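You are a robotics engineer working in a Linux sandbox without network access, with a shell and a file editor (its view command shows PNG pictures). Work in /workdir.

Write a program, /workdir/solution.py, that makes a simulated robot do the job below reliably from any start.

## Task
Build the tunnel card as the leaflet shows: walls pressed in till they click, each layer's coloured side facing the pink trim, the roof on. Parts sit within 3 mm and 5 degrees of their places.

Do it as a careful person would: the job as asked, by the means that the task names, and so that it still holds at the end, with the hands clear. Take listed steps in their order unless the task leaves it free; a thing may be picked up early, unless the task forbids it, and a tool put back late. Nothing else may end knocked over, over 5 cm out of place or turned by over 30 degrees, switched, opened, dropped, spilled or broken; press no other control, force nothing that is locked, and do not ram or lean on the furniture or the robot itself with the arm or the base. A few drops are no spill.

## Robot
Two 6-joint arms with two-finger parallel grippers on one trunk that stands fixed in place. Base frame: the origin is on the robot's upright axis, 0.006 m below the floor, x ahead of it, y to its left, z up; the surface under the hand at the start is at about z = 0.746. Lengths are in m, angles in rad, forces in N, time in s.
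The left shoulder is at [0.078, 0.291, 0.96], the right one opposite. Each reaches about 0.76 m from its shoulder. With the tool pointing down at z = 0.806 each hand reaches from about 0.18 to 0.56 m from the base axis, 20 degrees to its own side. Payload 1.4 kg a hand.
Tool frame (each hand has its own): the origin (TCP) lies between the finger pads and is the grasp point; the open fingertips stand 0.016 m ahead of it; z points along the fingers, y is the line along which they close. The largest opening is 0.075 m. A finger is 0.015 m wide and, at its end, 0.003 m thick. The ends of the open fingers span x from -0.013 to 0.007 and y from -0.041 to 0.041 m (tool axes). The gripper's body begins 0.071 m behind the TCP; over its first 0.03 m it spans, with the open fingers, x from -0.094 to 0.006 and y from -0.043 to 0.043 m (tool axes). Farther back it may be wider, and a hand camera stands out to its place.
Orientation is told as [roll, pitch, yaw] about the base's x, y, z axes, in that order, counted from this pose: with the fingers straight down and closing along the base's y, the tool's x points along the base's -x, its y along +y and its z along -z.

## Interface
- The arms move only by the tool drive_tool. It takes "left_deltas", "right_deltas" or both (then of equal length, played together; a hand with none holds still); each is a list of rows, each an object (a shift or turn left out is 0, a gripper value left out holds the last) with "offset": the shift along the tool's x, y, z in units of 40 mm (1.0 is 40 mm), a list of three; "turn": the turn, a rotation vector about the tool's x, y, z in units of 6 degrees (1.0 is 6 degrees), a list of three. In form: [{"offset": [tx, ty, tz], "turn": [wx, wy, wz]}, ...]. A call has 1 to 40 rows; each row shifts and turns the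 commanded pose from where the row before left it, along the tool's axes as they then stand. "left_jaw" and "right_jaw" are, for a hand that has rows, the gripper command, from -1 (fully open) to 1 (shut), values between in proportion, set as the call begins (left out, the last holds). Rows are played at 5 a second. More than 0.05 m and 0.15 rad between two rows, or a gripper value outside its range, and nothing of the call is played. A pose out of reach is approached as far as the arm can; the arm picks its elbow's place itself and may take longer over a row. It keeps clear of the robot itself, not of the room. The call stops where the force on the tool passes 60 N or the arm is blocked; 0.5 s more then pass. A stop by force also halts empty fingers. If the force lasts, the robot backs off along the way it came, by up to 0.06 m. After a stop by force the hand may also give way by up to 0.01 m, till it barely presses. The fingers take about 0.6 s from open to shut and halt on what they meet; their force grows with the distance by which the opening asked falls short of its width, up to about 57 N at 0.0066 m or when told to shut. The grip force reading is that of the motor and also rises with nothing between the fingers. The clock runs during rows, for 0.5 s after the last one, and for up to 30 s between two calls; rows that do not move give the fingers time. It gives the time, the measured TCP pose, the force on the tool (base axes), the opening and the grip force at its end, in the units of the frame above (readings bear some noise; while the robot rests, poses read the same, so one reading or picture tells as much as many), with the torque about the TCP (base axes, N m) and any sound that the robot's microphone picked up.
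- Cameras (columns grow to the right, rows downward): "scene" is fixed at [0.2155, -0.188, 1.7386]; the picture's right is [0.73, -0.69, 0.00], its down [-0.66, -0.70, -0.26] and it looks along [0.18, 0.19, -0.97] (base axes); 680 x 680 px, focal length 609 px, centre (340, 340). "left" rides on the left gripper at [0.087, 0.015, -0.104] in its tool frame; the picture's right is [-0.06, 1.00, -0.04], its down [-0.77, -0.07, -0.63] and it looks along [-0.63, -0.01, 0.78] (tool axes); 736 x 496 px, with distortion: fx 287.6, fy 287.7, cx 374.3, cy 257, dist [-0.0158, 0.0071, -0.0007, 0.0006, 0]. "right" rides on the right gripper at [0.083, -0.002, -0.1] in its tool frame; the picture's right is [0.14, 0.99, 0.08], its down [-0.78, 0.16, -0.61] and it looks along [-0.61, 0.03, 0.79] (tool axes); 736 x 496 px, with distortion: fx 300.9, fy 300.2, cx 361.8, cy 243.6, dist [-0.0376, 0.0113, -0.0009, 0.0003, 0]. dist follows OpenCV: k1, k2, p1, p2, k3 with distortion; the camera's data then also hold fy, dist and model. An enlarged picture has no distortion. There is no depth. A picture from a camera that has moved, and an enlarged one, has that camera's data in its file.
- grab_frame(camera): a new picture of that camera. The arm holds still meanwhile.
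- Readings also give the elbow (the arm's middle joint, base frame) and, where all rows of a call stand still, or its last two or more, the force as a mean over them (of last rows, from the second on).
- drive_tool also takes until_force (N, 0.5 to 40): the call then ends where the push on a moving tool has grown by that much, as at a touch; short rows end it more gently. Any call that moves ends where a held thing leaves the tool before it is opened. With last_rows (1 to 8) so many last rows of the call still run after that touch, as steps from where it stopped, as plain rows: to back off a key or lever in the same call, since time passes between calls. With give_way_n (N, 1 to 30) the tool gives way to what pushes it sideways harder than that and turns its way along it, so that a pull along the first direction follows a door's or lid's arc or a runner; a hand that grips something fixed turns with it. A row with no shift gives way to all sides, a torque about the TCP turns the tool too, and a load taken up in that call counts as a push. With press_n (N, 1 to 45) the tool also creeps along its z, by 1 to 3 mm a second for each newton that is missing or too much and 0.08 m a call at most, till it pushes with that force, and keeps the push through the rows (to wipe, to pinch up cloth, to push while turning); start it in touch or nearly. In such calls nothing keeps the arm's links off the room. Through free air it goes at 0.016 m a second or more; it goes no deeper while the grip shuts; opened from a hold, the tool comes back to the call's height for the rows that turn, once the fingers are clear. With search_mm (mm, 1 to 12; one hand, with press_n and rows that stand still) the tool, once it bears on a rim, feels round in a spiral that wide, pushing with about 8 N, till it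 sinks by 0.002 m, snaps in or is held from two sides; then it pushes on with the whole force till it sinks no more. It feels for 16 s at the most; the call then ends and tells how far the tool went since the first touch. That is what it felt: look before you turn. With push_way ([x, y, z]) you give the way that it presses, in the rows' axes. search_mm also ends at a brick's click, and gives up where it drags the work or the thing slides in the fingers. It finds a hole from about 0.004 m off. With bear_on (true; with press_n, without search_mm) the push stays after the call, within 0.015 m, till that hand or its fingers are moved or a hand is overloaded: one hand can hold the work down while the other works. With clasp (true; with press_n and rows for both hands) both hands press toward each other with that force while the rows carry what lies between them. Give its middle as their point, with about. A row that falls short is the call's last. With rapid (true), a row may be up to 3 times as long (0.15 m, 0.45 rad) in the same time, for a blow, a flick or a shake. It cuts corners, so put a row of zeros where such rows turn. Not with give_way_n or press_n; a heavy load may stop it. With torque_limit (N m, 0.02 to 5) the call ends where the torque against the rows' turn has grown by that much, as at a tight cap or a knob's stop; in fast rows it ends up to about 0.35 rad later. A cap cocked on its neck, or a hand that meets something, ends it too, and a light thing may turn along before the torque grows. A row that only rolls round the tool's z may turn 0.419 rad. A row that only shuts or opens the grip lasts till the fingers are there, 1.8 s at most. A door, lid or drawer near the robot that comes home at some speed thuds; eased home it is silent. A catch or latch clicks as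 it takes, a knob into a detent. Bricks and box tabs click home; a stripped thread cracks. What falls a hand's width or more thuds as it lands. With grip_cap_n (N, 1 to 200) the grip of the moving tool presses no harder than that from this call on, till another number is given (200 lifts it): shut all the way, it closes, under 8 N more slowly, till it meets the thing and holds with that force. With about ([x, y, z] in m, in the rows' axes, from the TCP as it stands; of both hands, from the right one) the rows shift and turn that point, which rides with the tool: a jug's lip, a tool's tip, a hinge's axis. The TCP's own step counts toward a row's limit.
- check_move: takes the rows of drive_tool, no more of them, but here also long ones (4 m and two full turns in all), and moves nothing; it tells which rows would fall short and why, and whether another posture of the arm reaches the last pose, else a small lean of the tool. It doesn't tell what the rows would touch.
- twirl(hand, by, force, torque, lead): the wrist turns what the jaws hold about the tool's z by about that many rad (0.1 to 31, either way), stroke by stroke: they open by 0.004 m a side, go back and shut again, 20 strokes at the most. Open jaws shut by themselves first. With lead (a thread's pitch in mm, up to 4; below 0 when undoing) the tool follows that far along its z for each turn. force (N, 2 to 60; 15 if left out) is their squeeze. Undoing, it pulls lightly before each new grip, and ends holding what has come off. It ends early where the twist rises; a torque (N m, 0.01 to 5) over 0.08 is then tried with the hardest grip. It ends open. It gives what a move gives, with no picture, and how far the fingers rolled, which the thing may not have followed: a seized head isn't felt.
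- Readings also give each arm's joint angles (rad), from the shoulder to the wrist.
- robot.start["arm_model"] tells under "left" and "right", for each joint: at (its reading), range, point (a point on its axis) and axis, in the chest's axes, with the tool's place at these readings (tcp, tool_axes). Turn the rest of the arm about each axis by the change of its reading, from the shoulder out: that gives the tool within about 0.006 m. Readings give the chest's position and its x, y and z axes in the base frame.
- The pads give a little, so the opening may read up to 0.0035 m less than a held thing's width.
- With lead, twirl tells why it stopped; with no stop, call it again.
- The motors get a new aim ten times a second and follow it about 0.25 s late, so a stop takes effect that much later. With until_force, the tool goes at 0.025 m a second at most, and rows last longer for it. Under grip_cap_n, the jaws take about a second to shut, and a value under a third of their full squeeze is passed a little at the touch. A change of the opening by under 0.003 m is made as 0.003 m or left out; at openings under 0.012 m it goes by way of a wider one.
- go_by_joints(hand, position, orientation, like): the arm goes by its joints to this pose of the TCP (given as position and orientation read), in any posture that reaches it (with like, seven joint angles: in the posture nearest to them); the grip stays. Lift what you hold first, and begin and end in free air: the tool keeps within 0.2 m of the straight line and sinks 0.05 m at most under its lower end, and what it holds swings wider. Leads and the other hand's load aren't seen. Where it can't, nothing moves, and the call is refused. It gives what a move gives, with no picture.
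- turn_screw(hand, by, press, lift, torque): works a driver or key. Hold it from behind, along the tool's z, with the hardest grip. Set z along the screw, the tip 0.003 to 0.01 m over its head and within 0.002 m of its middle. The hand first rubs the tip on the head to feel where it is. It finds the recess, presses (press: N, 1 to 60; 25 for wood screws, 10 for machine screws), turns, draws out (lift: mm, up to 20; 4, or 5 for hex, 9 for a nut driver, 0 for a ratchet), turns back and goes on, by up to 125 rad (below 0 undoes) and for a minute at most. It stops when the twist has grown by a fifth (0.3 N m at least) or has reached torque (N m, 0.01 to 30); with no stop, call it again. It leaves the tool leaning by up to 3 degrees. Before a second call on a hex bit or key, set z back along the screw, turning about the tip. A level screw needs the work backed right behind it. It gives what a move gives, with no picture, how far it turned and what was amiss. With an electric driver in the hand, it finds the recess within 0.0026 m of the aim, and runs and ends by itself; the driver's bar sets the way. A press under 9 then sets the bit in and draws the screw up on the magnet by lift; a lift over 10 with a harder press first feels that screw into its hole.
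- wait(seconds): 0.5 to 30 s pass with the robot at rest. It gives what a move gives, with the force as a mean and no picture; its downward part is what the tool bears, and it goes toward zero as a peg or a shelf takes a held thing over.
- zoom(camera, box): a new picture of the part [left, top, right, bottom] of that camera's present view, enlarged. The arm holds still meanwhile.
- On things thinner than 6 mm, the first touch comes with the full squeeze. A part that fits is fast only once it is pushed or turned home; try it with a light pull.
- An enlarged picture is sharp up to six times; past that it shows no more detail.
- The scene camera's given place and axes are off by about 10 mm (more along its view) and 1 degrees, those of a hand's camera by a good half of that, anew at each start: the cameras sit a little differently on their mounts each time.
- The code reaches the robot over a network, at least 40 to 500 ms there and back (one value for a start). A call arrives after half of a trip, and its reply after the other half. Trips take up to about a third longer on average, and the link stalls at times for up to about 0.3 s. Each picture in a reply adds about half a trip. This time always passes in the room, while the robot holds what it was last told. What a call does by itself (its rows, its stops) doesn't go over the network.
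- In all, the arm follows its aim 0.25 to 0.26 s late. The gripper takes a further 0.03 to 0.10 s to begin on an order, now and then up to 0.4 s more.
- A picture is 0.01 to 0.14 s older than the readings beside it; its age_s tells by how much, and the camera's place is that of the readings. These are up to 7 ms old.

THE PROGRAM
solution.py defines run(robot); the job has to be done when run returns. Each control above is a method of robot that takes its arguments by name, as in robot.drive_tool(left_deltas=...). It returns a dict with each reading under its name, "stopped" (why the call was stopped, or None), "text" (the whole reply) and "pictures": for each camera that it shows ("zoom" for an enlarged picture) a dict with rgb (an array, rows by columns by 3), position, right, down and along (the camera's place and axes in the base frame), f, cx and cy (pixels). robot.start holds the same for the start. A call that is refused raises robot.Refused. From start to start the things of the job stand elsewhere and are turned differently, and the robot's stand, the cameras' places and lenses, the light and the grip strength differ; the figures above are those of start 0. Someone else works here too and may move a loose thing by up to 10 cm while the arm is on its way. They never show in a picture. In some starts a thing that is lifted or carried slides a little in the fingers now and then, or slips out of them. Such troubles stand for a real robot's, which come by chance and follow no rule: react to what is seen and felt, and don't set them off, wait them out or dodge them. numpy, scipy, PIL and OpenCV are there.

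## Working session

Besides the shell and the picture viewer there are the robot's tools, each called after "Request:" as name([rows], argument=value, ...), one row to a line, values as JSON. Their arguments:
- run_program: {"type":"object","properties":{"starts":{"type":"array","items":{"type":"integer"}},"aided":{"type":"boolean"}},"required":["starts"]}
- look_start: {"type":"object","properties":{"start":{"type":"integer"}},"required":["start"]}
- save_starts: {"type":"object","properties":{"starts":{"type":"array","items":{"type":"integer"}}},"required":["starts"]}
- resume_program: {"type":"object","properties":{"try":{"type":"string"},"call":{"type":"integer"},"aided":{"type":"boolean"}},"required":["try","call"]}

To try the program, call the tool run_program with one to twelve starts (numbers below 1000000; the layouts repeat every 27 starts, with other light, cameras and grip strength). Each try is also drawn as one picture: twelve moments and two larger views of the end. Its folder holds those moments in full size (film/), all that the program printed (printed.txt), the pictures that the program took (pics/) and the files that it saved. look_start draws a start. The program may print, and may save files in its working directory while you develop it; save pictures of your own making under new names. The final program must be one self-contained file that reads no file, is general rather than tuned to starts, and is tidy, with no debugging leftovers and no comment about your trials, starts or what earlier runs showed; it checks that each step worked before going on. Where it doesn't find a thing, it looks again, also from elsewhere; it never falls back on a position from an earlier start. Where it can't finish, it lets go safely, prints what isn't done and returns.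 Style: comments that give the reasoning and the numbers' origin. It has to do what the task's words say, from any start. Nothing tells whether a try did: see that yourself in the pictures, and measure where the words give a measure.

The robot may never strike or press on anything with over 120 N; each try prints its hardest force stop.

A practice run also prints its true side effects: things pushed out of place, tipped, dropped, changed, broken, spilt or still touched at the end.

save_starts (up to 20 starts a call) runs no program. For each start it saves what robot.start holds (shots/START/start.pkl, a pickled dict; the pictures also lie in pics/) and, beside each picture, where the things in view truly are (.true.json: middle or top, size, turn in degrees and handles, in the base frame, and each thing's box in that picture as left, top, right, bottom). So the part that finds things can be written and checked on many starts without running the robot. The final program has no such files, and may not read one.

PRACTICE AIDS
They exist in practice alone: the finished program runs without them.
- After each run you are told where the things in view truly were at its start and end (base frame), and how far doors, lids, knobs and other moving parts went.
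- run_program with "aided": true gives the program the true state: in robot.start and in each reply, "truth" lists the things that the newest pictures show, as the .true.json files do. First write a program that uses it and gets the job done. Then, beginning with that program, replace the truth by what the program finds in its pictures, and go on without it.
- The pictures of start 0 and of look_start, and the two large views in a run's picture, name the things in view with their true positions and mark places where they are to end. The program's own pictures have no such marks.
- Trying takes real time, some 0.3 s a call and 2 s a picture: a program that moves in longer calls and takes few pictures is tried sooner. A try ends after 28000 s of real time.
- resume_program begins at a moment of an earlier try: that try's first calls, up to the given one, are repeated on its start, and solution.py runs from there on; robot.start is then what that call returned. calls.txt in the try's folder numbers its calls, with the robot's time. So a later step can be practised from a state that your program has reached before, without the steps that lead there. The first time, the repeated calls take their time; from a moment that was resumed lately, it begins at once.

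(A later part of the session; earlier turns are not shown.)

```bash
cd /workdir && cat src/d_vision.py
```

```text
# ---------------------------------------------------------------------------------------------
# Seeing. The parts' edges are laid over the pictures and the poses of parts and cameras are
# adjusted till they agree. The board is the reference, so no reading of the arms enters.
# ---------------------------------------------------------------------------------------------

WIDE, NARROW = (9, 6, 4, 2.5, 1.5), (4, 2.5, 1.5)       # how far (px) edges are sought, in turn


def best(results):
    return max(results, key=lambda result: result[0])


def rigid(y, z):
    """Lists, for each way in which a body bends, how far (mm) it takes a point along x."""
    return []


class Body:
    """Something with a pose on the board, and with what is expected of that pose."""

    def __init__(self, T, shape=None, name=""):
        self.shape, self.name = shape, name
        self.expect(T, 5, 3)

    def expect(self, T, mm, degrees, pivot=np.eye(4), bends=rigid):
        """Start from T, which may be off by so much along and about the body's own axes, or
        those of a pivot on it. The slack's columns are these six steps and the likely bends."""
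        self.T = self.expected = T
        self.bends, self.bend = bends, np.zeros(len(bends(0, 0)))
        sizes = np.r_[np.broadcast_to(mm, 3), np.broadcast_to(degrees, 3) * DEG]
        self.slack = block_diag(motion(pivot, np.zeros(3)) * sizes, np.eye(len(self.bend)))

    def bending(self, points):
        return np.reshape(self.bends(*points.T[1:]), (len(self.bend), len(points))).T

    def bent(self, points):
        return points + np.outer(self.bending(points) @ self.bend, (1, 0, 0))


class View(Body):
    """A picture, freed of its distortion, and its camera's pose (x right, y down, z ahead)."""

    def __init__(self, T, data):
        super().__init__(T)
        rgb, self.f = data["rgb"], np.array([data["f"], data.get("fy", data["f"])])
        self.centre = np.array([data["cx"], data["cy"]]) - 0.5      # counted from pixel middles
        self.size = np.array(rgb.shape[1::-1])
        self.usable = np.zeros(rgb.shape[:2], np.uint8)
        self.usable[4:-4, 4:-4] = 1
        if data.get("dist") is not None:
            K = np.diag([*self.f, 1.0])
            K[:2, 2] = self.centre
            u, v = cv2.initUndistortRectifyMap(K, np.array(data["dist"], float), None, K,
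                                               tuple(self.size), cv2.CV_32F)
            rgb = cv2.remap(rgb, u, v, cv2.INTER_CUBIC, borderMode=cv2.BORDER_REPLICATE)
            self.usable &= cv2.remap(self.usable, u, v, cv2.INTER_NEAREST)
        self.rgb = cv2.GaussianBlur(rgb.astype(np.float32), (0, 0), 0.6)
        self.edge_maps, self.sure = {}, False       # sure: the board has been made out in it
        self.src = data.get("src")  # DEV

    def project(self, p):
        return p[..., :2] / np.maximum(p[..., 2:], 5) * self.f + self.centre

    def pixel(self, uv):
        """Row and column; what lies outside falls on the rim, which is never usable."""
        uv = np.clip(uv + 0.5, 0, self.size - 1).astype(np.intp)
        return uv[..., 1], uv[..., 0]

    def cover(self, centres, radii):
        """Leave out where these balls are seen: the robot is in the way there."""
        centres = carry(inverse(self.T), centres)
        ahead = centres[:, 2] > radii + 15
        centres, radii = centres[ahead], radii[ahead]
        sizes = self.f[0] * (radii + 2) * np.linalg.norm(centres, axis=1) / centres[:, 2] ** 2
        for (u, v), size in zip(self.project(centres), sizes):
            cv2.circle(self.usable, (int(u), int(v)), int(size), 0, -1)

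    def edge_map(self, blur):
        """For eight directions, how near each pixel is to a clear edge across that direction."""
        if blur not in self.edge_maps:
            smooth = cv2.GaussianBlur(self.rgb, (0, 0), 0.8)
            gx, gy = (cv2.Sobel(smooth, cv2.CV_32F, *d, scale=1 / 8) for d in ((1, 0), (0, 1)))
            a, b = (gx * gx - gy * gy).sum(2), (2 * gx * gy).sum(2)
            power = np.hypot(a, b)
            layers = []
            for angle in np.arange(8) * np.pi / 4:
                along = np.maximum((a * np.cos(angle) + b * np.sin(angle)) / (power + 60), 0)
                near = cv2.dilate(np.float32(along ** 2 * self.usable), np.ones((blur | 1,) * 2))
                layers.append(cv2.GaussianBlur(near, (0, 0), blur / 2))
            layers = np.stack(layers, 2)
            self.edge_maps[blur] = (layers - 0.5 * layers.mean(2, keepdims=True)) \
                * self.usable[..., None]
        return self.edge_maps[blur]


def hidden(points, eye, bodies):
    """Which points (board axes) have one of the bodies between them and the eye."""
    ray = unit(eye - points)
    result = np.zeros(len(points), bool)
    for body in bodies:
        p = carry(inverse(body.T), points)[:, None]
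        d = 1 / (ray @ body.T[:3, :3] + 1e-9)[:, None]
        a = (body.shape.boxes[:, :3] + 0.05 - p) * d
        b = (body.shape.boxes[:, 3:] - 0.05 - p) * d
        enter, leave = np.minimum(a, b).max(2), np.maximum(a, b).min(2)
        short = enter < np.linalg.norm(eye - points, axis=1)[:, None]
        result |= ((enter < leave) & (leave > 0) & short).any(1)
    return result


def edge_points(body, view, bodies, gap=7):
    """Points every few pixels on the body's visible edges: place in the body's axes, the
    edge's normal in the picture, and the edge's number."""
    e = body.shape.edges
    M = inverse(view.T) @ body.T
    eye = inverse(M)[:3, 3]
    run = e[:, 3:6] - e[:, :3]
    length = np.linalg.norm(run, axis=1)
    # Points are laid densely in space and then thinned to even gaps in the picture.
    count = np.ceil(length / np.clip(length / 40, 0.6, 2.5)).astype(int)
    which = np.repeat(np.arange(len(e)), count)
    first = np.cumsum(count) - count
    dp = (run / count[:, None])[which]
    p = e[which, :3] + dp * (np.arange(len(which)) - first[which] + 0.5)[:, None]
    pc = carry(M, p)
    uv = view.project(pc)
    duv = view.project(carry(M, p + dp / 2)) - view.project(carry(M, p - dp / 2))
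    pixels = np.minimum(np.linalg.norm(duv, axis=1), 50)
    gone = np.cumsum(pixels)
    gone -= (gone - pixels)[first][which]
    left = gone[first + count - 1][which] - gone
    gaps = gap * (1 + 1.5 * e[which, 12:].any(1))
    keep = np.floor((gone - left) / 2 / gaps) > np.floor(((gone - left) / 2 - pixels) / gaps)
    keep &= (np.minimum(gone - pixels / 2, left + pixels / 2) > 1.5) & (pc[:, 2] > 20)
    keep &= view.usable[view.pixel(uv)] > 0
    p, uv, normal, which = p[keep], uv[keep], unit(duv[keep, ::-1] * [1, -1]), which[keep]
    sight = unit(eye - p)
    keep = np.maximum((sight * e[which, 6:9]).sum(1), (sight * e[which, 9:12]).sum(1)) > 0.03
    apart = view.project(carry(M, p + e[which, 13:] * [1, 0, 0])) - uv
    keep &= (e[which, 13] == 0) | (np.abs((apart * normal).sum(1)) > 2)
    keep[keep] = ~hidden(carry(body.T, p[keep]), view.T[:3, 3], bodies)
    return p[keep], normal[keep], which[keep]


def find_edges(view, uv, normal, line, reach):
    """How far along its normal the picture's edge lies from each point, and how clear it is."""
    s = np.arange(-reach - 4, reach + 4.1, 0.5)
    along = normal[:, ::-1] * [-1, 1]
    profile = 0
    for side in (-1.3, 0, 1.3):
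        at = uv + along * side * (1 + line[:, None])
        at = np.float32(at[:, None] + normal[:, None] * s[:, None])
        profile += cv2.remap(view.rgb, at[..., 0], at[..., 1], cv2.INTER_CUBIC,
                             borderMode=cv2.BORDER_REPLICATE) / 3
    # An edge is a step in colour; a grid line is brighter than both its sides.
    step = np.linalg.norm(profile[:, 6:-2] - profile[:, 2:-6], axis=2) / 2
    grey = profile.mean(2)
    ridge = 2 * (grey[:, 4:-4] - (grey[:, :-8] + grey[:, 8:]) / 2)
    ridge = np.where(np.abs(grey[:, :-8] - grey[:, 8:]) < 20, ridge, 0)
    strength, s = np.where(line[:, None] > 0, ridge, step), s[5:-5]
    before, here, after = strength[:, :-2], strength[:, 1:-1], strength[:, 2:]
    clear = np.maximum(here, 0) ** 2 / (here ** 2 + 8 ** 2)
    merit = (here >= before) * (here > after) * clear * np.maximum(here, 0) ** 0.3
    peak = np.arange(len(uv)), (merit * np.exp(-(s / reach) ** 2)).argmax(1)
    before, here, after = before[peak], here[peak], after[peak]
    shift = s[peak[1]] + 0.25 * (after - before) / np.maximum(2 * here - before - after, 1e-3)
    return shift, clear[peak] * (merit[peak] > 0)


def slopes(body, view, points):
    """Where these points lie in the picture, and how far (px) a step of the body or of the
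    camera moves them across their edges."""
    p, normal = body.bent(points[0]), points[1]
    M = inverse(view.T) @ body.T
    pc = carry(M, p)
    g = normal * view.f / pc[:, 2:]
    g = np.c_[g, -(g * pc[:, :2]).sum(1) / pc[:, 2]]
    gb = g @ M[:3, :3]
    return (view.project(pc), np.c_[gb, np.cross(p, gb), gb[:, :1] * body.bending(p)],
            -np.c_[g, np.cross(pc, g)])


def importance(by_body, slack):
    """Weights for edge points, larger for the few that alone fix some direction of the pose."""
    J = by_body @ slack
    leverage = (J @ np.linalg.inv(J.T @ J + 100 * np.eye(len(slack))) * J).sum(1)
    return 0.5 + 0.5 * leverage * len(J) / (leverage.sum() + 1e-9)


def fit(views, bodies, matched, free, reaches=(6, 4, 2.5, 1.5)):
    """Adjust the poses of the free bodies and views till the edges of the matched bodies lie
    on those in the pictures. Gives, for each matched body, the share of its edges found."""
    ends = np.cumsum([len(b.slack) for b in free])
    slot = {b: slice(end - len(b.slack), end) for b, end in zip(free, ends)}
    hold = block_diag(*(np.linalg.inv(b.slack @ b.slack.T) for b in free))
    for reach in reaches:
        groups = [(b, v, edge_points(b, v, bodies)) for b in matched for v in views]
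        groups = [group for group in groups if len(group[2][0])]
        if not groups:
            return dict.fromkeys([*matched, "all"], 0.0)
        for _ in range(2):
            columns, own = [], {b: [b.slack[:0]] for b in matched}
            for body, view, points in groups:
                uv, by_body, by_view = slopes(body, view, points)
                line = body.shape.edges[points[2], 12]
                rows = np.zeros((len(uv), len(hold)))
                for thing, change in ((body, by_body), (view, by_view)):
                    if thing in slot:
                        rows[:, slot[thing]] = change
                columns.append((rows, np.where(line, -1, matched.index(body)),
                                *find_edges(view, uv, points[1], line, reach)))
                own[body].append(by_body[line == 0])
            J, owner, shift, clear = map(np.concatenate, zip(*columns))
            back = np.concatenate([np.r_[step_between(b.T, b.expected), -b.bend] for b in free])
            step = np.zeros(len(hold))
            # Far-off matches lose their say. Neighbouring points err alike, so each one is
            # counted as good to a pixel only.
            for width in np.array([1, 0.7, 0.5, 0.4, 0.4]) * reach:
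                weight = clear / (1 + ((shift - J @ step) / width) ** 2) ** 2
                step = np.linalg.solve(J.T @ (J * weight[:, None]) + hold,
                                       J.T @ (weight * shift) + hold @ back)
            for body in free:
                body.T = stepped(body.T, step[slot[body]][:6])
                body.bend = body.bend + step[slot[body]][6:]
    found = (np.abs(shift - J @ step) < 1) & (clear > 0.3)
    shares = {"all": found[owner >= 0].sum() / ((owner >= 0).sum() + 20)}
    for i, body in enumerate(matched):
        weight = importance(np.vstack(own[body]), body.slack)
        shares[body] = weight @ found[owner == i] / (weight.sum() + 5)
    return shares


def colours(view):
    """Hue (degrees) and saturation (0 to 1) of each pixel."""
    hsv = cv2.cvtColor(cv2.GaussianBlur(view.rgb, (0, 0), 1) + 4, cv2.COLOR_RGB2HSV)
    return hsv[..., 0], hsv[..., 1]


def place_by_colour(view, bodies, mm, degrees, random):
    """A first rough pose of a camera that may be far off: try many poses of the board, keep
    those that lay its blue top and pink trim best on these colours, and narrow in on them."""
    hue, saturation = colours(view)
    blue = (np.abs(hue - 224) < 24) * np.clip((saturation - 0.17) / 0.1, 0, 1)
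    pink = (np.abs((hue + 20) % 360 - 180) > 155) * np.clip((saturation - 0.25) / 0.15, 0, 1)
    maps = np.float32(np.dstack([2 * blue - 1, 2 * pink - 1]) * view.usable[..., None])
    x, y = (g.ravel() for g in np.meshgrid(np.arange(-175, 176, 17.5), np.arange(-385, 386, 17.5)))
    on_board = (np.abs(x) < 150) & (np.abs(y) < 360)
    on_base = (np.abs(x - 2) < 42) & (np.abs(y) < 78)
    tops = np.r_[bodies[0].shape.boxes, bodies[1].shape.boxes]
    tops = np.c_[(tops[:, :2] + tops[:, 3:5]) / 2, tops[:, 5]]
    trim = [(-31, y, 12) for y in range(-63, 64, 7)]
    points = np.r_[np.c_[x, y, 12 * on_base], tops, trim]
    # The base, the holders and the trim are small but they alone fix the board's long axis.
    weight = np.r_[np.where(on_base, -3, 2 * on_board - 1), [-2] * len(tops), [3] * len(trim)]
    channel = np.r_[[0] * (len(x) + len(tops)), [1] * len(trim)]
    start, mean = inverse(view.T), np.zeros(6)
    spread = np.diag(np.r_[np.broadcast_to(mm, 3), np.broadcast_to(degrees, 3) * DEG] ** 2)
    for blur in (9, 7, 5, 4, 3, 3, 2, 2, 2, 1.5, 1.5, 1.5):
        seen = ~hidden(points, view.T[:3, 3], bodies)
        steps = random.multivariate_normal(mean, spread, 3000 if blur > 6 else 700)
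        turns = start[:3, :3] @ Rotation.from_rotvec(steps[:, 3:]).as_matrix()
        p = points[seen] @ turns.transpose(0, 2, 1) + carry(start, steps[:, :3])[:, None]
        value = cv2.GaussianBlur(maps, (0, 0), blur)[(*view.pixel(view.project(p)),
                                                      channel[seen])]
        good = steps[np.argsort(value @ weight[seen])[-40:]]
        spread = 1.5 * np.cov(good.T) + 0.2 * np.outer(good.mean(0) - mean, good.mean(0) - mean)
        mean = good.mean(0)
        view.T = inverse(stepped(start, mean))


def edge_scores(body, views, bodies, poses, blur, bends=np.zeros((1, 0)), most=140):
    """How well the body's edges, as now visible, would lie on edges at each of these poses."""
    total, count = np.zeros(len(poses)), 20
    for view in views:
        points = edge_points(body, view, bodies, gap=4)
        weight = np.cumsum(importance(slopes(body, view, points)[1], body.slack))
        chosen = np.searchsorted(weight, np.arange(0, len(weight) - 0.5, max(len(weight) / most, 1)))
        p, normal = points[0][chosen], points[1][chosen]
        way = np.rint(np.arctan2(normal[:, 1], normal[:, 0]) / np.pi * 8).astype(int) % 8
        M = np.float32(inverse(view.T) @ poses)
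        at = np.float32(p) @ M[:, :3, :3].transpose(0, 2, 1) + M[:, None, :3, 3]
        if bends.size:
            at += np.float32(bends @ body.bending(p).T)[..., None] * M[:, None, :3, 0]
        total += view.edge_map(blur)[(*view.pixel(view.project(at)), way)].sum(1)
        count += len(p)
    return total / count


def search(body, views, bodies, random, blurs=(8, 6, 4, 3, 2, 2)):
    """Move the body to where its edges fit best within its slack: for errors too large for fit."""
    mean, spread = np.zeros(len(body.slack)), body.slack @ body.slack.T
    body.T = body.expected
    for blur in blurs:
        steps = random.multivariate_normal(mean, spread, 1500)
        poses = np.tile(np.eye(4), (len(steps), 1, 1))
        poses[:, :3, :3] = Rotation.from_rotvec(steps[:, 3:6]).as_matrix()
        poses[:, :3, 3] = steps[:, :3]
        score = edge_scores(body, views, bodies, body.expected @ poses, blur, steps[:, 6:])
        score -= 0.002 * (np.linalg.solve(body.slack, steps.T) ** 2).sum(0)
        good = steps[np.argsort(score)[-40:]]
        mean, spread = good.mean(0), 1.7 * np.cov(good.T)
        body.T, body.bend = stepped(body.expected, good[-1, :6]), good[-1, 6:]


def locate(body, views, bodies, random, enough=0.8, searches=2):
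    """Fit a body where it is expected; if that leaves edges unexplained, search round it for a
    clearly better fit."""
    results = [(fit(views, bodies, [body], [body], NARROW)[body], body.T, body.bend)]
    for blurs in [(3, 2, 2)] + [(6, 4, 3, 2, 2)] * (searches - 1):
        if best(results)[0] < enough:
            search(body, views, bodies, random, blurs)
            found = fit(views, bodies, [body], [body], NARROW)[body]
            results.append((found - 0.01, body.T, body.bend))
    found, body.T, body.bend = best(results)
    LOG('  locate', body.name, np.array([r[0] for r in results]), SIX(body.T), SIX(inverse(body.expected) @ body.T))  # DEV
    return found


def hunt(body, views, bodies, starts, shifts):
    """Look for a body at each of these poses, moved by each of these shifts."""
    leads, results = [], []
    for T in starts:
        body.expect(T, 3, 3)
        poses = np.tile(T, (len(shifts), 1, 1))
        poses[:, :3, 3] += shifts
        score = edge_scores(body, views, bodies, poses, 3)
        leads.append((score.max(), poses[score.argmax()]))
    for score, T in sorted(leads, key=lambda lead: -lead[0])[:5]:
        body.expect(T, 3, 3)
        results.append((fit(views, bodies, [body], [body], NARROW)[body], body.T))
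        LOG('  hunt', body.name, score, results[-1][0], SIX(body.T))  # DEV
    found, body.T = best(results)
    return found


def all_round(poses, radius, degrees):
    """Starts and shifts for a hunt on level ground round these poses."""
    marks, fine = np.arange(-(radius // 50), radius // 50 + 1) * 50, np.arange(-24, 25, 3.0)
    return ([shifted(turned(T, yaw * DEG * UP), (x, y, 0))
             for T, x, y, yaw in product(poses, marks, marks, range(-degrees, degrees + 1, 6))],
            list(product(fine, fine, [0])))
```

```bash
cd /workdir && cat src/e_arm.py src/f_cell.py
```

```text
# ---------------------------------------------------------------------------------------------
# The arms. Their readings are off by degrees, so each picture of the board from a hand is also
# used to learn where that arm truly is for given readings.
# ---------------------------------------------------------------------------------------------

class Trouble(Exception):
    """A step did not work; the state of things has to be looked at anew."""


# The chain of robot.start["arm_model"], with the upper arm upright, the forearm level and the
# tool pointing down (mm, in the arm's own plane).
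SQUARE = np.array([0, 0, 90, 90, 90, 0]) * DEG
PIVOTS = np.array([(60, 0, 919), (80, 0, 960), (80, 0, 1224), (325, 0, 1284), (325, 0, 1210),
                   (325, 0, 1175)], float)
TOOL_DOWN = np.diag([-1.0, 1.0, -1.0])
UPPER_ARM, FOREARM, FOREARM_RISE = 264, np.hypot(245, 60), np.arctan2(60, 245)
# Rough places and masses (kg) of the links, and the sag (rad per N m) that their weight causes.
LINKS = np.array([(80, 0, 1090, 1.4), (210, 0, 1270, 1), (345, 0, 1240, 0.45),
                  (325, 0, 1190, 0.35), (325, 0, 1130, 0.6)])
SAG = np.array([0, 1, 0.7, 8, 13, 0]) / 1000
# How far each motor falls behind its command (rad per N m), as the readings show under load.
GIVE = np.array([3, 2.6, 2.3, 77, 85, 85]) / 1000


@lru_cache(None)
def hand_balls(opening):
    """Balls (x, y, z, radius; tool axes, true mm) that fill out the fingers and the gripper."""
    balls = []
    for z in (15, 11, 7, 2, -4, -11, -20, -30, -40):
        r = np.interp(z, (-44, -12, 16), (21.5, 8, 2.8)) / 2
        back = np.interp(z, (-45, -35, -20, 16), (-94, -65, -43, -7))
        for x in np.linspace(back + r, 6 - r, int((6 - back) / (2 * r + 2)) + 1):
            balls += [(x, side * (opening / 2 + r), z, r) for side in (-1, 1)]
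    wide = max(43, opening / 2 + 24) - 13
    balls += [(x, y, -63, 15) for x in np.linspace(-81, -7, 5) for y in np.linspace(-wide, wide, 5)]
    return np.array(balls + [(-44, 0, z, 31) for z in (-95, -120, -145)] + [(-84, 0, -88, 17)])


class Arm:
    """One arm. Tool poses that go in and out are true poses in board axes."""

    def __init__(self, cell, name):
        self.cell, self.name = cell, name
        self.side = 1 if name == "left" else -1
        self.axes = np.array([(0, 0, -self.side), (0, 1, 0), (0, 1, 0), (0, 1, 0),
                              (self.side, 0, 0), (0, 0, self.side)], float)
        self.range = np.delete(cell.robot.start["arm_model"][name]["range"], 2, 0)
        self.mount = inverse(self.reading()) @ camera_pose(cell.robot.start["pictures"][name])
        self.command = self.reading()   # the sum of all rows so far; the tool trails it
        self.trust = 20                 # on how many readings in free air that sum rests
        # Learnt errors: of the arm's foot, the joints' zeros, their sag, and the tool.
        self.errors = np.zeros((4, 6))
        self.rest = np.zeros(6)         # what these leave unexplained in the latest picture
        self.held = self.grip = None    # a part, and its pose in the tool's axes as last seen

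    # ----- geometry

    def chain(self, q):
        """The tool's pose (robot's base frame, mm) and each link's motion for joint angles."""
        T, links = pose((0, 300 * self.side, 0)), []
        for pivot, axis, angle in zip(PIVOTS, self.axes, q - SQUARE):
            R = cv2.Rodrigues(axis * angle)[0]
            T = T @ pose(pivot - R @ pivot, R)
            links.append(T)
        links = np.array(links)
        pivots = np.einsum("nij,nj->ni", links[:, :3, :3], PIVOTS) + links[:, :3, 3]
        axes = np.einsum("nij,nj->ni", links[:, :3, :3], self.axes)
        masses = np.einsum("nij,nj->ni", links[1:, :3, :3], LINKS[:, :3]) + links[1:, :3, 3]
        levers = masses[None] - pivots[:, None]
        turning = levers[..., 0] * axes[:, 1:2] - levers[..., 1] * axes[:, :1]
        loads = np.triu(turning, -1) @ LINKS[:, 3] * 9.81e-3
        return T @ pose((281, 0, 1043.7), TOOL_DOWN), pivots, axes, loads

    def solve(self, T):
        """Joint angles (elbow up) for a tool pose, and the millimetres of reach to spare."""
        wrist = carry(T, (-44, 0, -166.3)) - (60, 300 * self.side, 960)
        heading = np.arctan2(wrist[1], wrist[0])
        out = np.array([np.cos(heading), np.sin(heading), 0])
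        x, y, z = T[:3, :3].T
        lean, pitch = np.arcsin(z[1] * out[0] - z[0] * out[1]), np.arctan2(z @ out, -z[2])
        r, h = wrist @ out - 20 - 74 * np.sin(pitch), wrist[2] + 74 * np.cos(pitch)
        bend = (r * r + h * h - UPPER_ARM ** 2 - FOREARM ** 2) / (2 * UPPER_ARM * FOREARM)
        bend = np.arccos(np.clip(bend, -1, 1))
        lift = np.arctan2(r, h) - np.arctan2(FOREARM * np.sin(bend),
                                             UPPER_ARM + FOREARM * np.cos(bend))
        inward = -out * np.cos(pitch) - UP * np.sin(pitch)
        q = [-self.side * heading, lift, bend + FOREARM_RISE,
             np.pi - pitch - lift - bend - FOREARM_RISE, np.pi / 2 + self.side * lean,
             self.side * np.arctan2(y @ inward, x @ inward)]
        return np.array(q), UPPER_ARM + FOREARM - np.hypot(r, h)

    def reading(self):
        state = self.cell.state
        R = Rotation.from_euler("xyz", state[self.name + "_orientation"]).as_matrix()
        return pose(np.array(state[self.name + "_position"]) * 1000, R @ TOOL_DOWN)

    def opening(self):
        return self.cell.state[self.name + "_opening"] * 1000

    def pushed(self):
        """Whether the hand rests on something. In free air, friction feigns up to 14 N sideways,
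        but under 4 N upward and 0.2 N m."""
        force, torque = (self.cell.state[self.name + key] for key in ("_force", "_wrist_torque"))
        return force[2] > 6.5 or np.linalg.norm(force) > 20 or np.linalg.norm(torque) > 0.6

    def sighted(self):
        return any(arm is self for arm, _, _ in self.cell.sightings)

    def foot(self):
        """The robot's base frame as this arm has it, in board axes and true millimetres."""
        shoulder = pose((60, 300 * self.side, 960))
        return stepped(self.cell.stand @ shoulder, self.errors[0]) @ inverse(shoulder)

    def joint_errors(self, q):
        return self.errors[1] + (SAG + self.errors[2]) * self.chain(q)[3]

    def tool(self):
        """Where the tool is now."""
        q = self.solve(self.reading())[0]
        T = self.foot() @ self.chain(q + self.joint_errors(q))[0]
        return scaled(stepped(T, self.errors[3] + self.rest), 1 / self.cell.scale)

    def limits(self):
        """The least and greatest readings: where a joint's zero is off, so are its stops."""
        low, high = self.range.T
        return np.maximum(low, low - 1.1 * self.errors[1]), np.minimum(high, high - 1.1 * self.errors[1])

    def joints_for(self, T):
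        """The joint readings at which the tool is at T, and how freely the arm gets there: the
        reach to spare in mm, where a joint 0.01 rad from its limit counts as 1.5 mm."""
        T = scaled(T, self.cell.scale) @ inverse(stepped(np.eye(4), self.errors[3] + self.rest))
        q, spare = self.solve(inverse(self.foot()) @ T)
        q = q - self.joint_errors(q - self.errors[1])
        low, high = self.limits()
        return q, min(spare, 150 * np.r_[q - low, high - q].min())

    def camera(self, T=None):
        return (self.tool() if T is None else T) @ scaled(self.mount, 1 / self.cell.scale)

    def hand(self, T, opening):
        """Centres and radii of balls that fill out the hand and its camera with the tool at T."""
        # The housing's radius is 21 mm; so far from the fingertips it strays more than they do.
        housing = carry(self.mount, (0, 0, -16))
        stalk = np.linspace((-15, 0, housing[2]), housing, 7)
        hand = np.r_[hand_balls(round(opening)), np.c_[stalk, [9] * 6 + [27]]] / self.cell.scale
        return carry(T, hand[:, :3]), hand[:, 3]

    def balls(self, T=None, opening=None):
        """The same for the whole arm; as it stands now, unless told otherwise."""
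        T = self.tool() if T is None else T
        centres, radii = self.hand(T, self.opening() if opening is None else opening)
        pivots = self.chain(self.joints_for(T)[0])[1]
        limbs = np.r_[np.linspace(*pivots[1:3], 6), np.linspace(*pivots[2:4], 7), pivots[4:5]]
        return (np.r_[centres, carry(self.foot(), limbs) / self.cell.scale],
                np.r_[radii, [45] * 13, 60])

    # ----- moving

    def drive(self, steps, opening=None):
        call = {self.name + "_deltas": [{"offset": (step[:3] / 40).tolist(),
                                         "turn": (step[3:] / (6 * DEG)).tolist()} for step in steps]}
        if opening is not None:
            call[self.name + "_jaw"] = float(np.clip(1 - opening / 37.5, -1, 1))
        reply = self.cell.note(self.cell.robot.drive_tool(**call))
        for step in steps:
            self.command = stepped(self.command, step)
        if reply["stopped"] or "out of reach" in reply["text"]:
            self.command, self.trust = self.reading(), 0
        if reply["stopped"]:
            raise Trouble(f"the {self.name} arm was {reply['stopped']}")

    def arrive(self):
        """After a move through free air, the tool lies within 6 mm and a degree of its command.
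        Where the robot has cut a move short, this is how the sum of the rows is set right."""
        if self.pushed():
            raise Trouble(f"the {self.name} hand has run into something")
        lag = step_between(self.command, self.reading())
        self.trust = 1 + self.trust * (np.linalg.norm(lag * [1, 1, 1, 250, 250, 250]) < 10)
        self.command = stepped(self.command, lag / self.trust)

    def set_jaws(self, opening):
        self.drive(np.zeros((4, 6)), opening)

    def follow(self, aims, start, opening=None):
        """Drive through these poses, given as readings, counting the rows from the start pose."""
        aims = [start] + [T for A, B in zip([start] + aims, aims) for T in between(A, B, 36)]
        steps = [step_between(A, B) for A, B in zip(aims, aims[1:])]
        for first in range(0, len(steps), 39):
            self.drive(steps[first:first + 39] + [np.zeros(6)], opening)

    def move(self, *poses, pace=30, nudge=False, opening=None):
        """Drive the tool through these poses, at so many mm a row; it ends about 2 mm off.
        A nudge adds the way from here to there to the command, and so keeps earlier corrections."""
        low, high = self.limits()
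        aims = [self.chain(np.clip(self.joints_for(T)[0], low + 0.01, high - 0.01))[0]
                for A, B in zip((self.tool(), *poses), poses) for T in between(A, B, pace)]
        self.follow(aims, self.reading() if nudge else self.command, opening)

    def bear_down(self, T, point, forces):
        """With the tool stopped at T, push straight down through a point with each of these
        forces in turn. The wrist is thirty times as soft as the shoulder, so a command straight
        down would push sideways too; each joint is sent as far ahead as it will give.
        Tells how far from T the tool has got."""
        q = self.joints_for(T)[0]
        pivots, axes = self.chain(q + self.joint_errors(q))[1:3]
        levers = np.cross(axes, pivots - carry(inverse(self.foot()), point * self.cell.scale))
        loads = np.outer(forces, levers[:, 2] / 1000)
        self.follow([self.chain(q + (GIVE + SAG) * load)[0] for load in loads], self.command)
        return np.linalg.norm((self.reading() - self.chain(q + SAG * loads[-1])[0])[:3, 3])

    def settle(self, T, within=1.3):
        """The soft joints stop short or go too far, so what is left is driven again."""
        for _ in range(4):
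            step = step_between(self.tool(), T)
            if np.linalg.norm(step * [1, 1, 1, 60, 60, 60]) < within or self.pushed():
                return
            self.move(stepped(self.tool(), 0.8 * step), nudge=True)


def camera_pose(data):
    R = Rotation.from_matrix(np.c_[data["right"], data["down"], data["along"]]).as_matrix()
    return pose(np.array(data["position"]) * 1000, R)


def pointing(tilt, towards, flip=False):
    """Tool axes with the fingers tilted from straight down towards a compass direction (degrees
    from x). The camera trails below the fingers, or with flip it rides above them."""
    R = Rotation.from_euler("ZY", (towards, -tilt), degrees=True).as_matrix() @ TOOL_DOWN
    return R * [-1, -1, 1] if flip else R


class Cell:
    """The robot and what it knows of the board and the things on it."""

    def __init__(self, robot):
        self.robot, self.state = robot, robot.start
        self.random = np.random.default_rng(0)
        # Till it is seen, the board is taken to lie in the middle of both arms' reach.
        self.stand, self.scale = inverse(pose((460, 0, 750))), 0.96
        self.arms = [Arm(self, "left"), Arm(self, "right")]
        self.board = Body(np.eye(4), board_shape(), "board")
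        self.base = Body(np.eye(4), base_shape(), "base")
        self.parts, self.clicks = [], 0
        self.popped = False             # whether a wall has been heard to come unclicked
        self.drawn = False              # whether the board has been drawn nearer
        self.sightings = []             # (arm, joint readings, its camera's pose as seen)

    def note(self, reply):
        self.state = reply
        heard = reply["text"].partition("heard")[2]
        self.clicks += "snap" in heard or "click" in heard
        self.popped |= "pop" in heard
        for arm in self.arms:
            if arm.held:
                arm.held.T = arm.tool() @ arm.grip
        return reply

    def other(self, arm):
        return self.arms[arm is self.arms[0]]

    def bodies(self):
        return [self.board, self.base] + self.parts

    def built(self):
        return [part for part in self.parts if part.placed]

    def seat(self, part):
        """Where the part is to end. Layers and roof go in at the walls' tops, which may lean."""
        T = self.base.T @ part.place
        walls = [wall for wall in self.built() if wall.kind == "wall"]
        if part.kind == "wall" or len(walls) < 2:
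            return T
        left, right = (carry(inverse(self.base.T) @ wall.T, WALL_HEIGHT * UP) for wall in walls)
        x, y = (left + right)[:2] / 2 - (SLOT_X, 0)
        return stepped(T, (x, y, 0, 0, 0, (right[0] - left[0]) / (2 * SLOT_Y)))

    # ----- learning the arms' errors

    def calibrate(self):
        """Fit the board's place, the kit's size and both arms' errors to all sightings."""
        # How large each may be: the board lies level; the joints' zeros are off by degrees.
        arm_slack = [3, 3, 3, .006, .006, .006, .02, .02, .02, .05, .05, .05,
                     1e-6, .001, .001, .004, .004, 1e-6, 1, 1, 1, .005, .005, .005]
        slack = np.r_[0.05, 300, 300, 30, 0.002, 0.002, 0.3, arm_slack, arm_slack]
        noise = np.array([0.6, 0.6, 0.6, 0.003, 0.003, 0.003])
        for _ in range(2):
            J, misses = (np.array(x) / noise[:, None] for x in
                         zip(*(self.sighting_error(*s) for s in self.sightings)))
            level = Rotation.from_matrix(self.stand[:3, :3]).as_rotvec()[:2]
            now = np.r_[self.scale - 0.96, 0, 0, self.stand[2, 3] + 750, level, 0,
                        np.ravel([arm.errors for arm in self.arms])]
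            weight = np.ones(len(J))
            for _ in range(4):
                A, b = (J * weight[:, None, None]).reshape(-1, len(slack)), misses.ravel()
                step = np.linalg.solve(A.T @ J.reshape(A.shape) + np.diag(slack ** -2),
                                       A.T @ b - now / slack ** 2)
                weight = 1 / (1 + ((misses[..., 0] - J @ step) ** 2).mean(1) / 4)
            self.scale += step[0]
            self.stand = stepped(np.eye(4), step[1:7]) @ self.stand
            for arm, change in zip(self.arms, step[7:].reshape(2, 4, 6)):
                arm.errors += change

    def sighting_error(self, arm, q, camera):
        """How the modelled tool moves with each unknown, and how far it is from the seen one."""
        foot = arm.foot()
        T, pivots, axes, loads = arm.chain(q + arm.joint_errors(q))
        T, pivots, axes = stepped(foot @ T, arm.errors[3]), carry(foot, pivots), axes @ foot[:3, :3].T
        joints = np.r_[np.cross(axes, T[:3, 3] - pivots).T, axes.T]
        own = np.c_[motion(foot @ pose((60, 300 * arm.side, 960)), T[:3, 3]),
                    joints, joints * loads, motion(T, T[:3, 3])]
        J = np.c_[np.r_[-camera[:3, 3], 0, 0, 0], motion(np.eye(4), T[:3, 3]),
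                  own * (arm is self.arms[0]), own * (arm is self.arms[1])]
        step = step_between(T, scaled(camera, self.scale) @ inverse(arm.mount))
        return J, (step.reshape(2, 3) @ T[:3, :3].T).reshape(6, 1)

    def learn(self, arm, view):
        """Take in where a picture has shown the arm's camera to be."""
        q = arm.solve(arm.reading())[0]
        self.sightings = [s for s in self.sightings
                          if s[0] is not arm or np.abs(s[1] - q).max() > 0.05]
        self.sightings.append((arm, q, view.T))
        kept = self.other(arm).camera()
        self.calibrate()
        self.pin(arm, view.T)
        if self.other(arm).sighted():
            self.pin(self.other(arm), kept)

    def pin(self, arm, camera):
        arm.rest = np.zeros(6)
        seen = scaled(camera, self.scale) @ inverse(arm.mount)
        arm.rest = step_between(scaled(arm.tool(), self.scale), seen)

    # ----- pictures

    def photograph(self, camera, T, points=None):
        """A picture from a camera that is at T; enlarged, if it need only show these points."""
        if points is None:
            view = View(T, self.robot.grab_frame(camera=camera)["pictures"][camera])
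        else:
            whole = View(T, self.robot.start["pictures"][camera])
            uv = np.clip(whole.project(carry(inverse(T), points)), 0, whole.size)
            half = whole.size / 2 * np.clip(((np.ptp(uv, axis=0) + 20) / whole.size).max(), 0.2, 1)
            middle = np.clip((uv.min(0) + uv.max(0)) / 2, half, whole.size - half)
            box = [int(v) for v in (*(middle - half), *(middle + half))]
            view = View(T, self.robot.zoom(camera=camera, box=box)["pictures"]["zoom"])
        for arm in self.arms:
            view.cover(*arm.balls())
        return view

    def find_board(self, view, mm, degrees):
        """Place a camera whose pose is only roughly known. Gives the share of edges found."""
        start, results = view.T, [(0, view.T)]
        while len(results) < 7 and results[-1][0] < 0.8:
            view.T = start
            place_by_colour(view, self.bodies(), mm, degrees, self.random)
            view.expect(view.T, 20, 5)
            found = fit([view], self.bodies(), [self.board, self.base], [view], WIDE)
            results.append((found[self.board], view.T))
        found, view.T = best(results)
        return found

    def find_parts(self, view):
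        """The same for a picture that shows little of the board: by all that stands on it."""
        resting = [body for body in self.bodies() if all(body is not arm.held for arm in self.arms)]
        start, results = view.T, [(0, view.T)]
        while len(results) < 40 and results[-1][0] < 0.72:
            step = self.random.normal(size=6) * [1, 1, 1, .002, .002, .002] * min(len(results) / 3, 5)
            view.expect(stepped(start, step), 8, 1.5)
            results.append((fit([view], self.bodies(), resting, [view], WIDE)["all"], view.T))
        LOG('  by parts', np.sort([r[0] for r in results])[-8:])  # DEV
        found, view.T = best(results)
        return found

    def glance(self, arm):
        """A picture from a hand, with its camera placed by what is in it. A true fit finds over
        0.65 of the edges; one that is a grid square off, under 0.56."""
        view = self.photograph(arm.name, arm.camera())
        if arm.sighted():
            means = (lambda: fit([view], self.bodies(), [self.board], [view])[self.board],
                     lambda: self.find_board(view, 10, 2), lambda: self.find_parts(view))
        else:
            slack = ((25, 25, 15), 3) if self.sightings else ((45, 70, 20), (3, 3, 6))
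            means = (lambda: self.find_board(view, *slack),)
        for place in means:
            view.expect(arm.camera(), 2, 0.5)
            found = place()
            LOG('glance' if found > 0.62 else '  wide', arm.name, found, SIX(inverse(arm.camera()) @ view.T), self.scale)  # DEV
            if found > 0.62:
                view.sure = True
                self.learn(arm, view)
                return view
        view.T = arm.camera()
        return view

    def calibrate_mount(self, arm):
        """The camera's given place is some millimetres off; the fingers in its picture tell how."""
        view = View(np.eye(4), self.robot.grab_frame(camera=arm.name)["pictures"][arm.name])
        fingers = Body(np.eye(4), finger_shape(arm.opening()))
        fingers.expect(inverse(arm.mount), 6, 0.6)
        search(fingers, [view], [], self.random)
        found = fit([view], [], [fingers], [fingers], (4, 3, 2, 1.5))[fingers]
        LOG('mount', arm.name, found, step_between(fingers.expected, fingers.T) / [1, 1, 1, DEG, DEG, DEG])  # DEV
        if found > 0.75:
            arm.mount = inverse(fingers.T)
        return found > 0.75

    # ----- keeping clear

    def clearance(self, arm, T, opening=None, ignore=(), beside=None, grip=None):
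        """The least gap between the hand at T, with what it holds, and all else. The other arm,
        given as balls, is kept 15 mm farther off than things are."""
        centres, radii = arm.balls(T, opening)
        if grip is not None:
            part, G = grip
            hull = carry(T @ G, part.shape.hull)
            centres, radii = np.r_[centres, hull], np.r_[radii, np.zeros(len(hull))]
            ignore = (*ignore, part)
        x, z = centres[:, 0], centres[:, 2]
        # The leaflet stands at least 15 mm behind the board and leans back by over 25 degrees.
        gaps = [z - radii, (165 - x) * 0.9 + z * 0.42 - radii]
        for body in self.bodies():
            if body not in ignore:
                p, boxes = carry(inverse(body.T), centres)[:, None], body.shape.boxes
                outside = np.maximum(np.maximum(boxes[:, :3] - p, p - boxes[:, 3:]), 0)
                gaps.append(np.sqrt((outside ** 2).sum(2).min(1)) - radii)
        if beside is not None:
            gaps.append((cdist(centres, beside[0]) - beside[1]).min(1) - radii - 15)
        return np.min(gaps)

    def travel(self, arm, goal, opening=None):
        """Move to a pose by a way that is in reach and clear of everything."""
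        start, beside = arm.tool(), self.other(arm).balls()
        grip = (arm.held, arm.grip) if arm.held else None
        widths = [arm.opening()] + ([] if opening is None else [opening])

        def room(T):
            return min(self.clearance(arm, T, w, beside=beside, grip=grip) for w in widths)

        # Less than the gap asked for is kept only close to an end that itself has less.
        ends = [(T[:3, 3], room(T), arm.joints_for(T)[1]) for T in (start, goal)]

        def free(A, B, keep):
            for T in between(A, B, 10):
                need = min(keep, *(gap - 1 + keep / 100 * np.linalg.norm(T[:3, 3] - p)
                                   for p, gap, _ in ends))
                if arm.joints_for(T)[1] < min(4, *(e[2] - 1 for e in ends)) or room(T) < need:
                    return False
            return True

        for keep, way in self.ways(arm, start, goal):
            if all(free(A, B, keep) for A, B in zip([start] + way, way + [goal])):
                LOG('travel', arm.name, keep, len(way), goal[:3, 3])  # DEV
                arm.move(*way, goal, pace=18 if arm.held else 30, opening=opening)
                return arm.arrive()
        raise Trouble(f"no free way for the {arm.name} arm")

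    def ways(self, arm, start, goal):
        """The gap to keep and the poses to pass: none, then over the top, then ever wider
        detours. The wider gap allows for a part that slides down in the fingers."""
        for keep in (24, 12):
            yield keep, []
            for back, up in product((0, 40, 80), (0, 20, 45, 80, 120)):
                z = max(start[2, 3], goal[2, 3]) + up
                yield keep, [shifted(T, (-back, 0, z - T[2, 3])) for T in (start, goal)]
        q = (arm.joints_for(start)[0] + arm.joints_for(goal)[0]) / 2
        middle = scaled(arm.foot() @ arm.chain(q)[0], 1 / self.scale)
        for spread in np.linspace(0, 1, 150):
            a, b, c = self.random.normal((-30, 20 * arm.side, 50), 50, (3, 3)) * spread
            yield 12, [shifted(start, a * [0.4, 0.4, 1]), shifted(middle, 1.5 * b),
                       shifted(goal, c * [0.4, 0.4, 1])]
```

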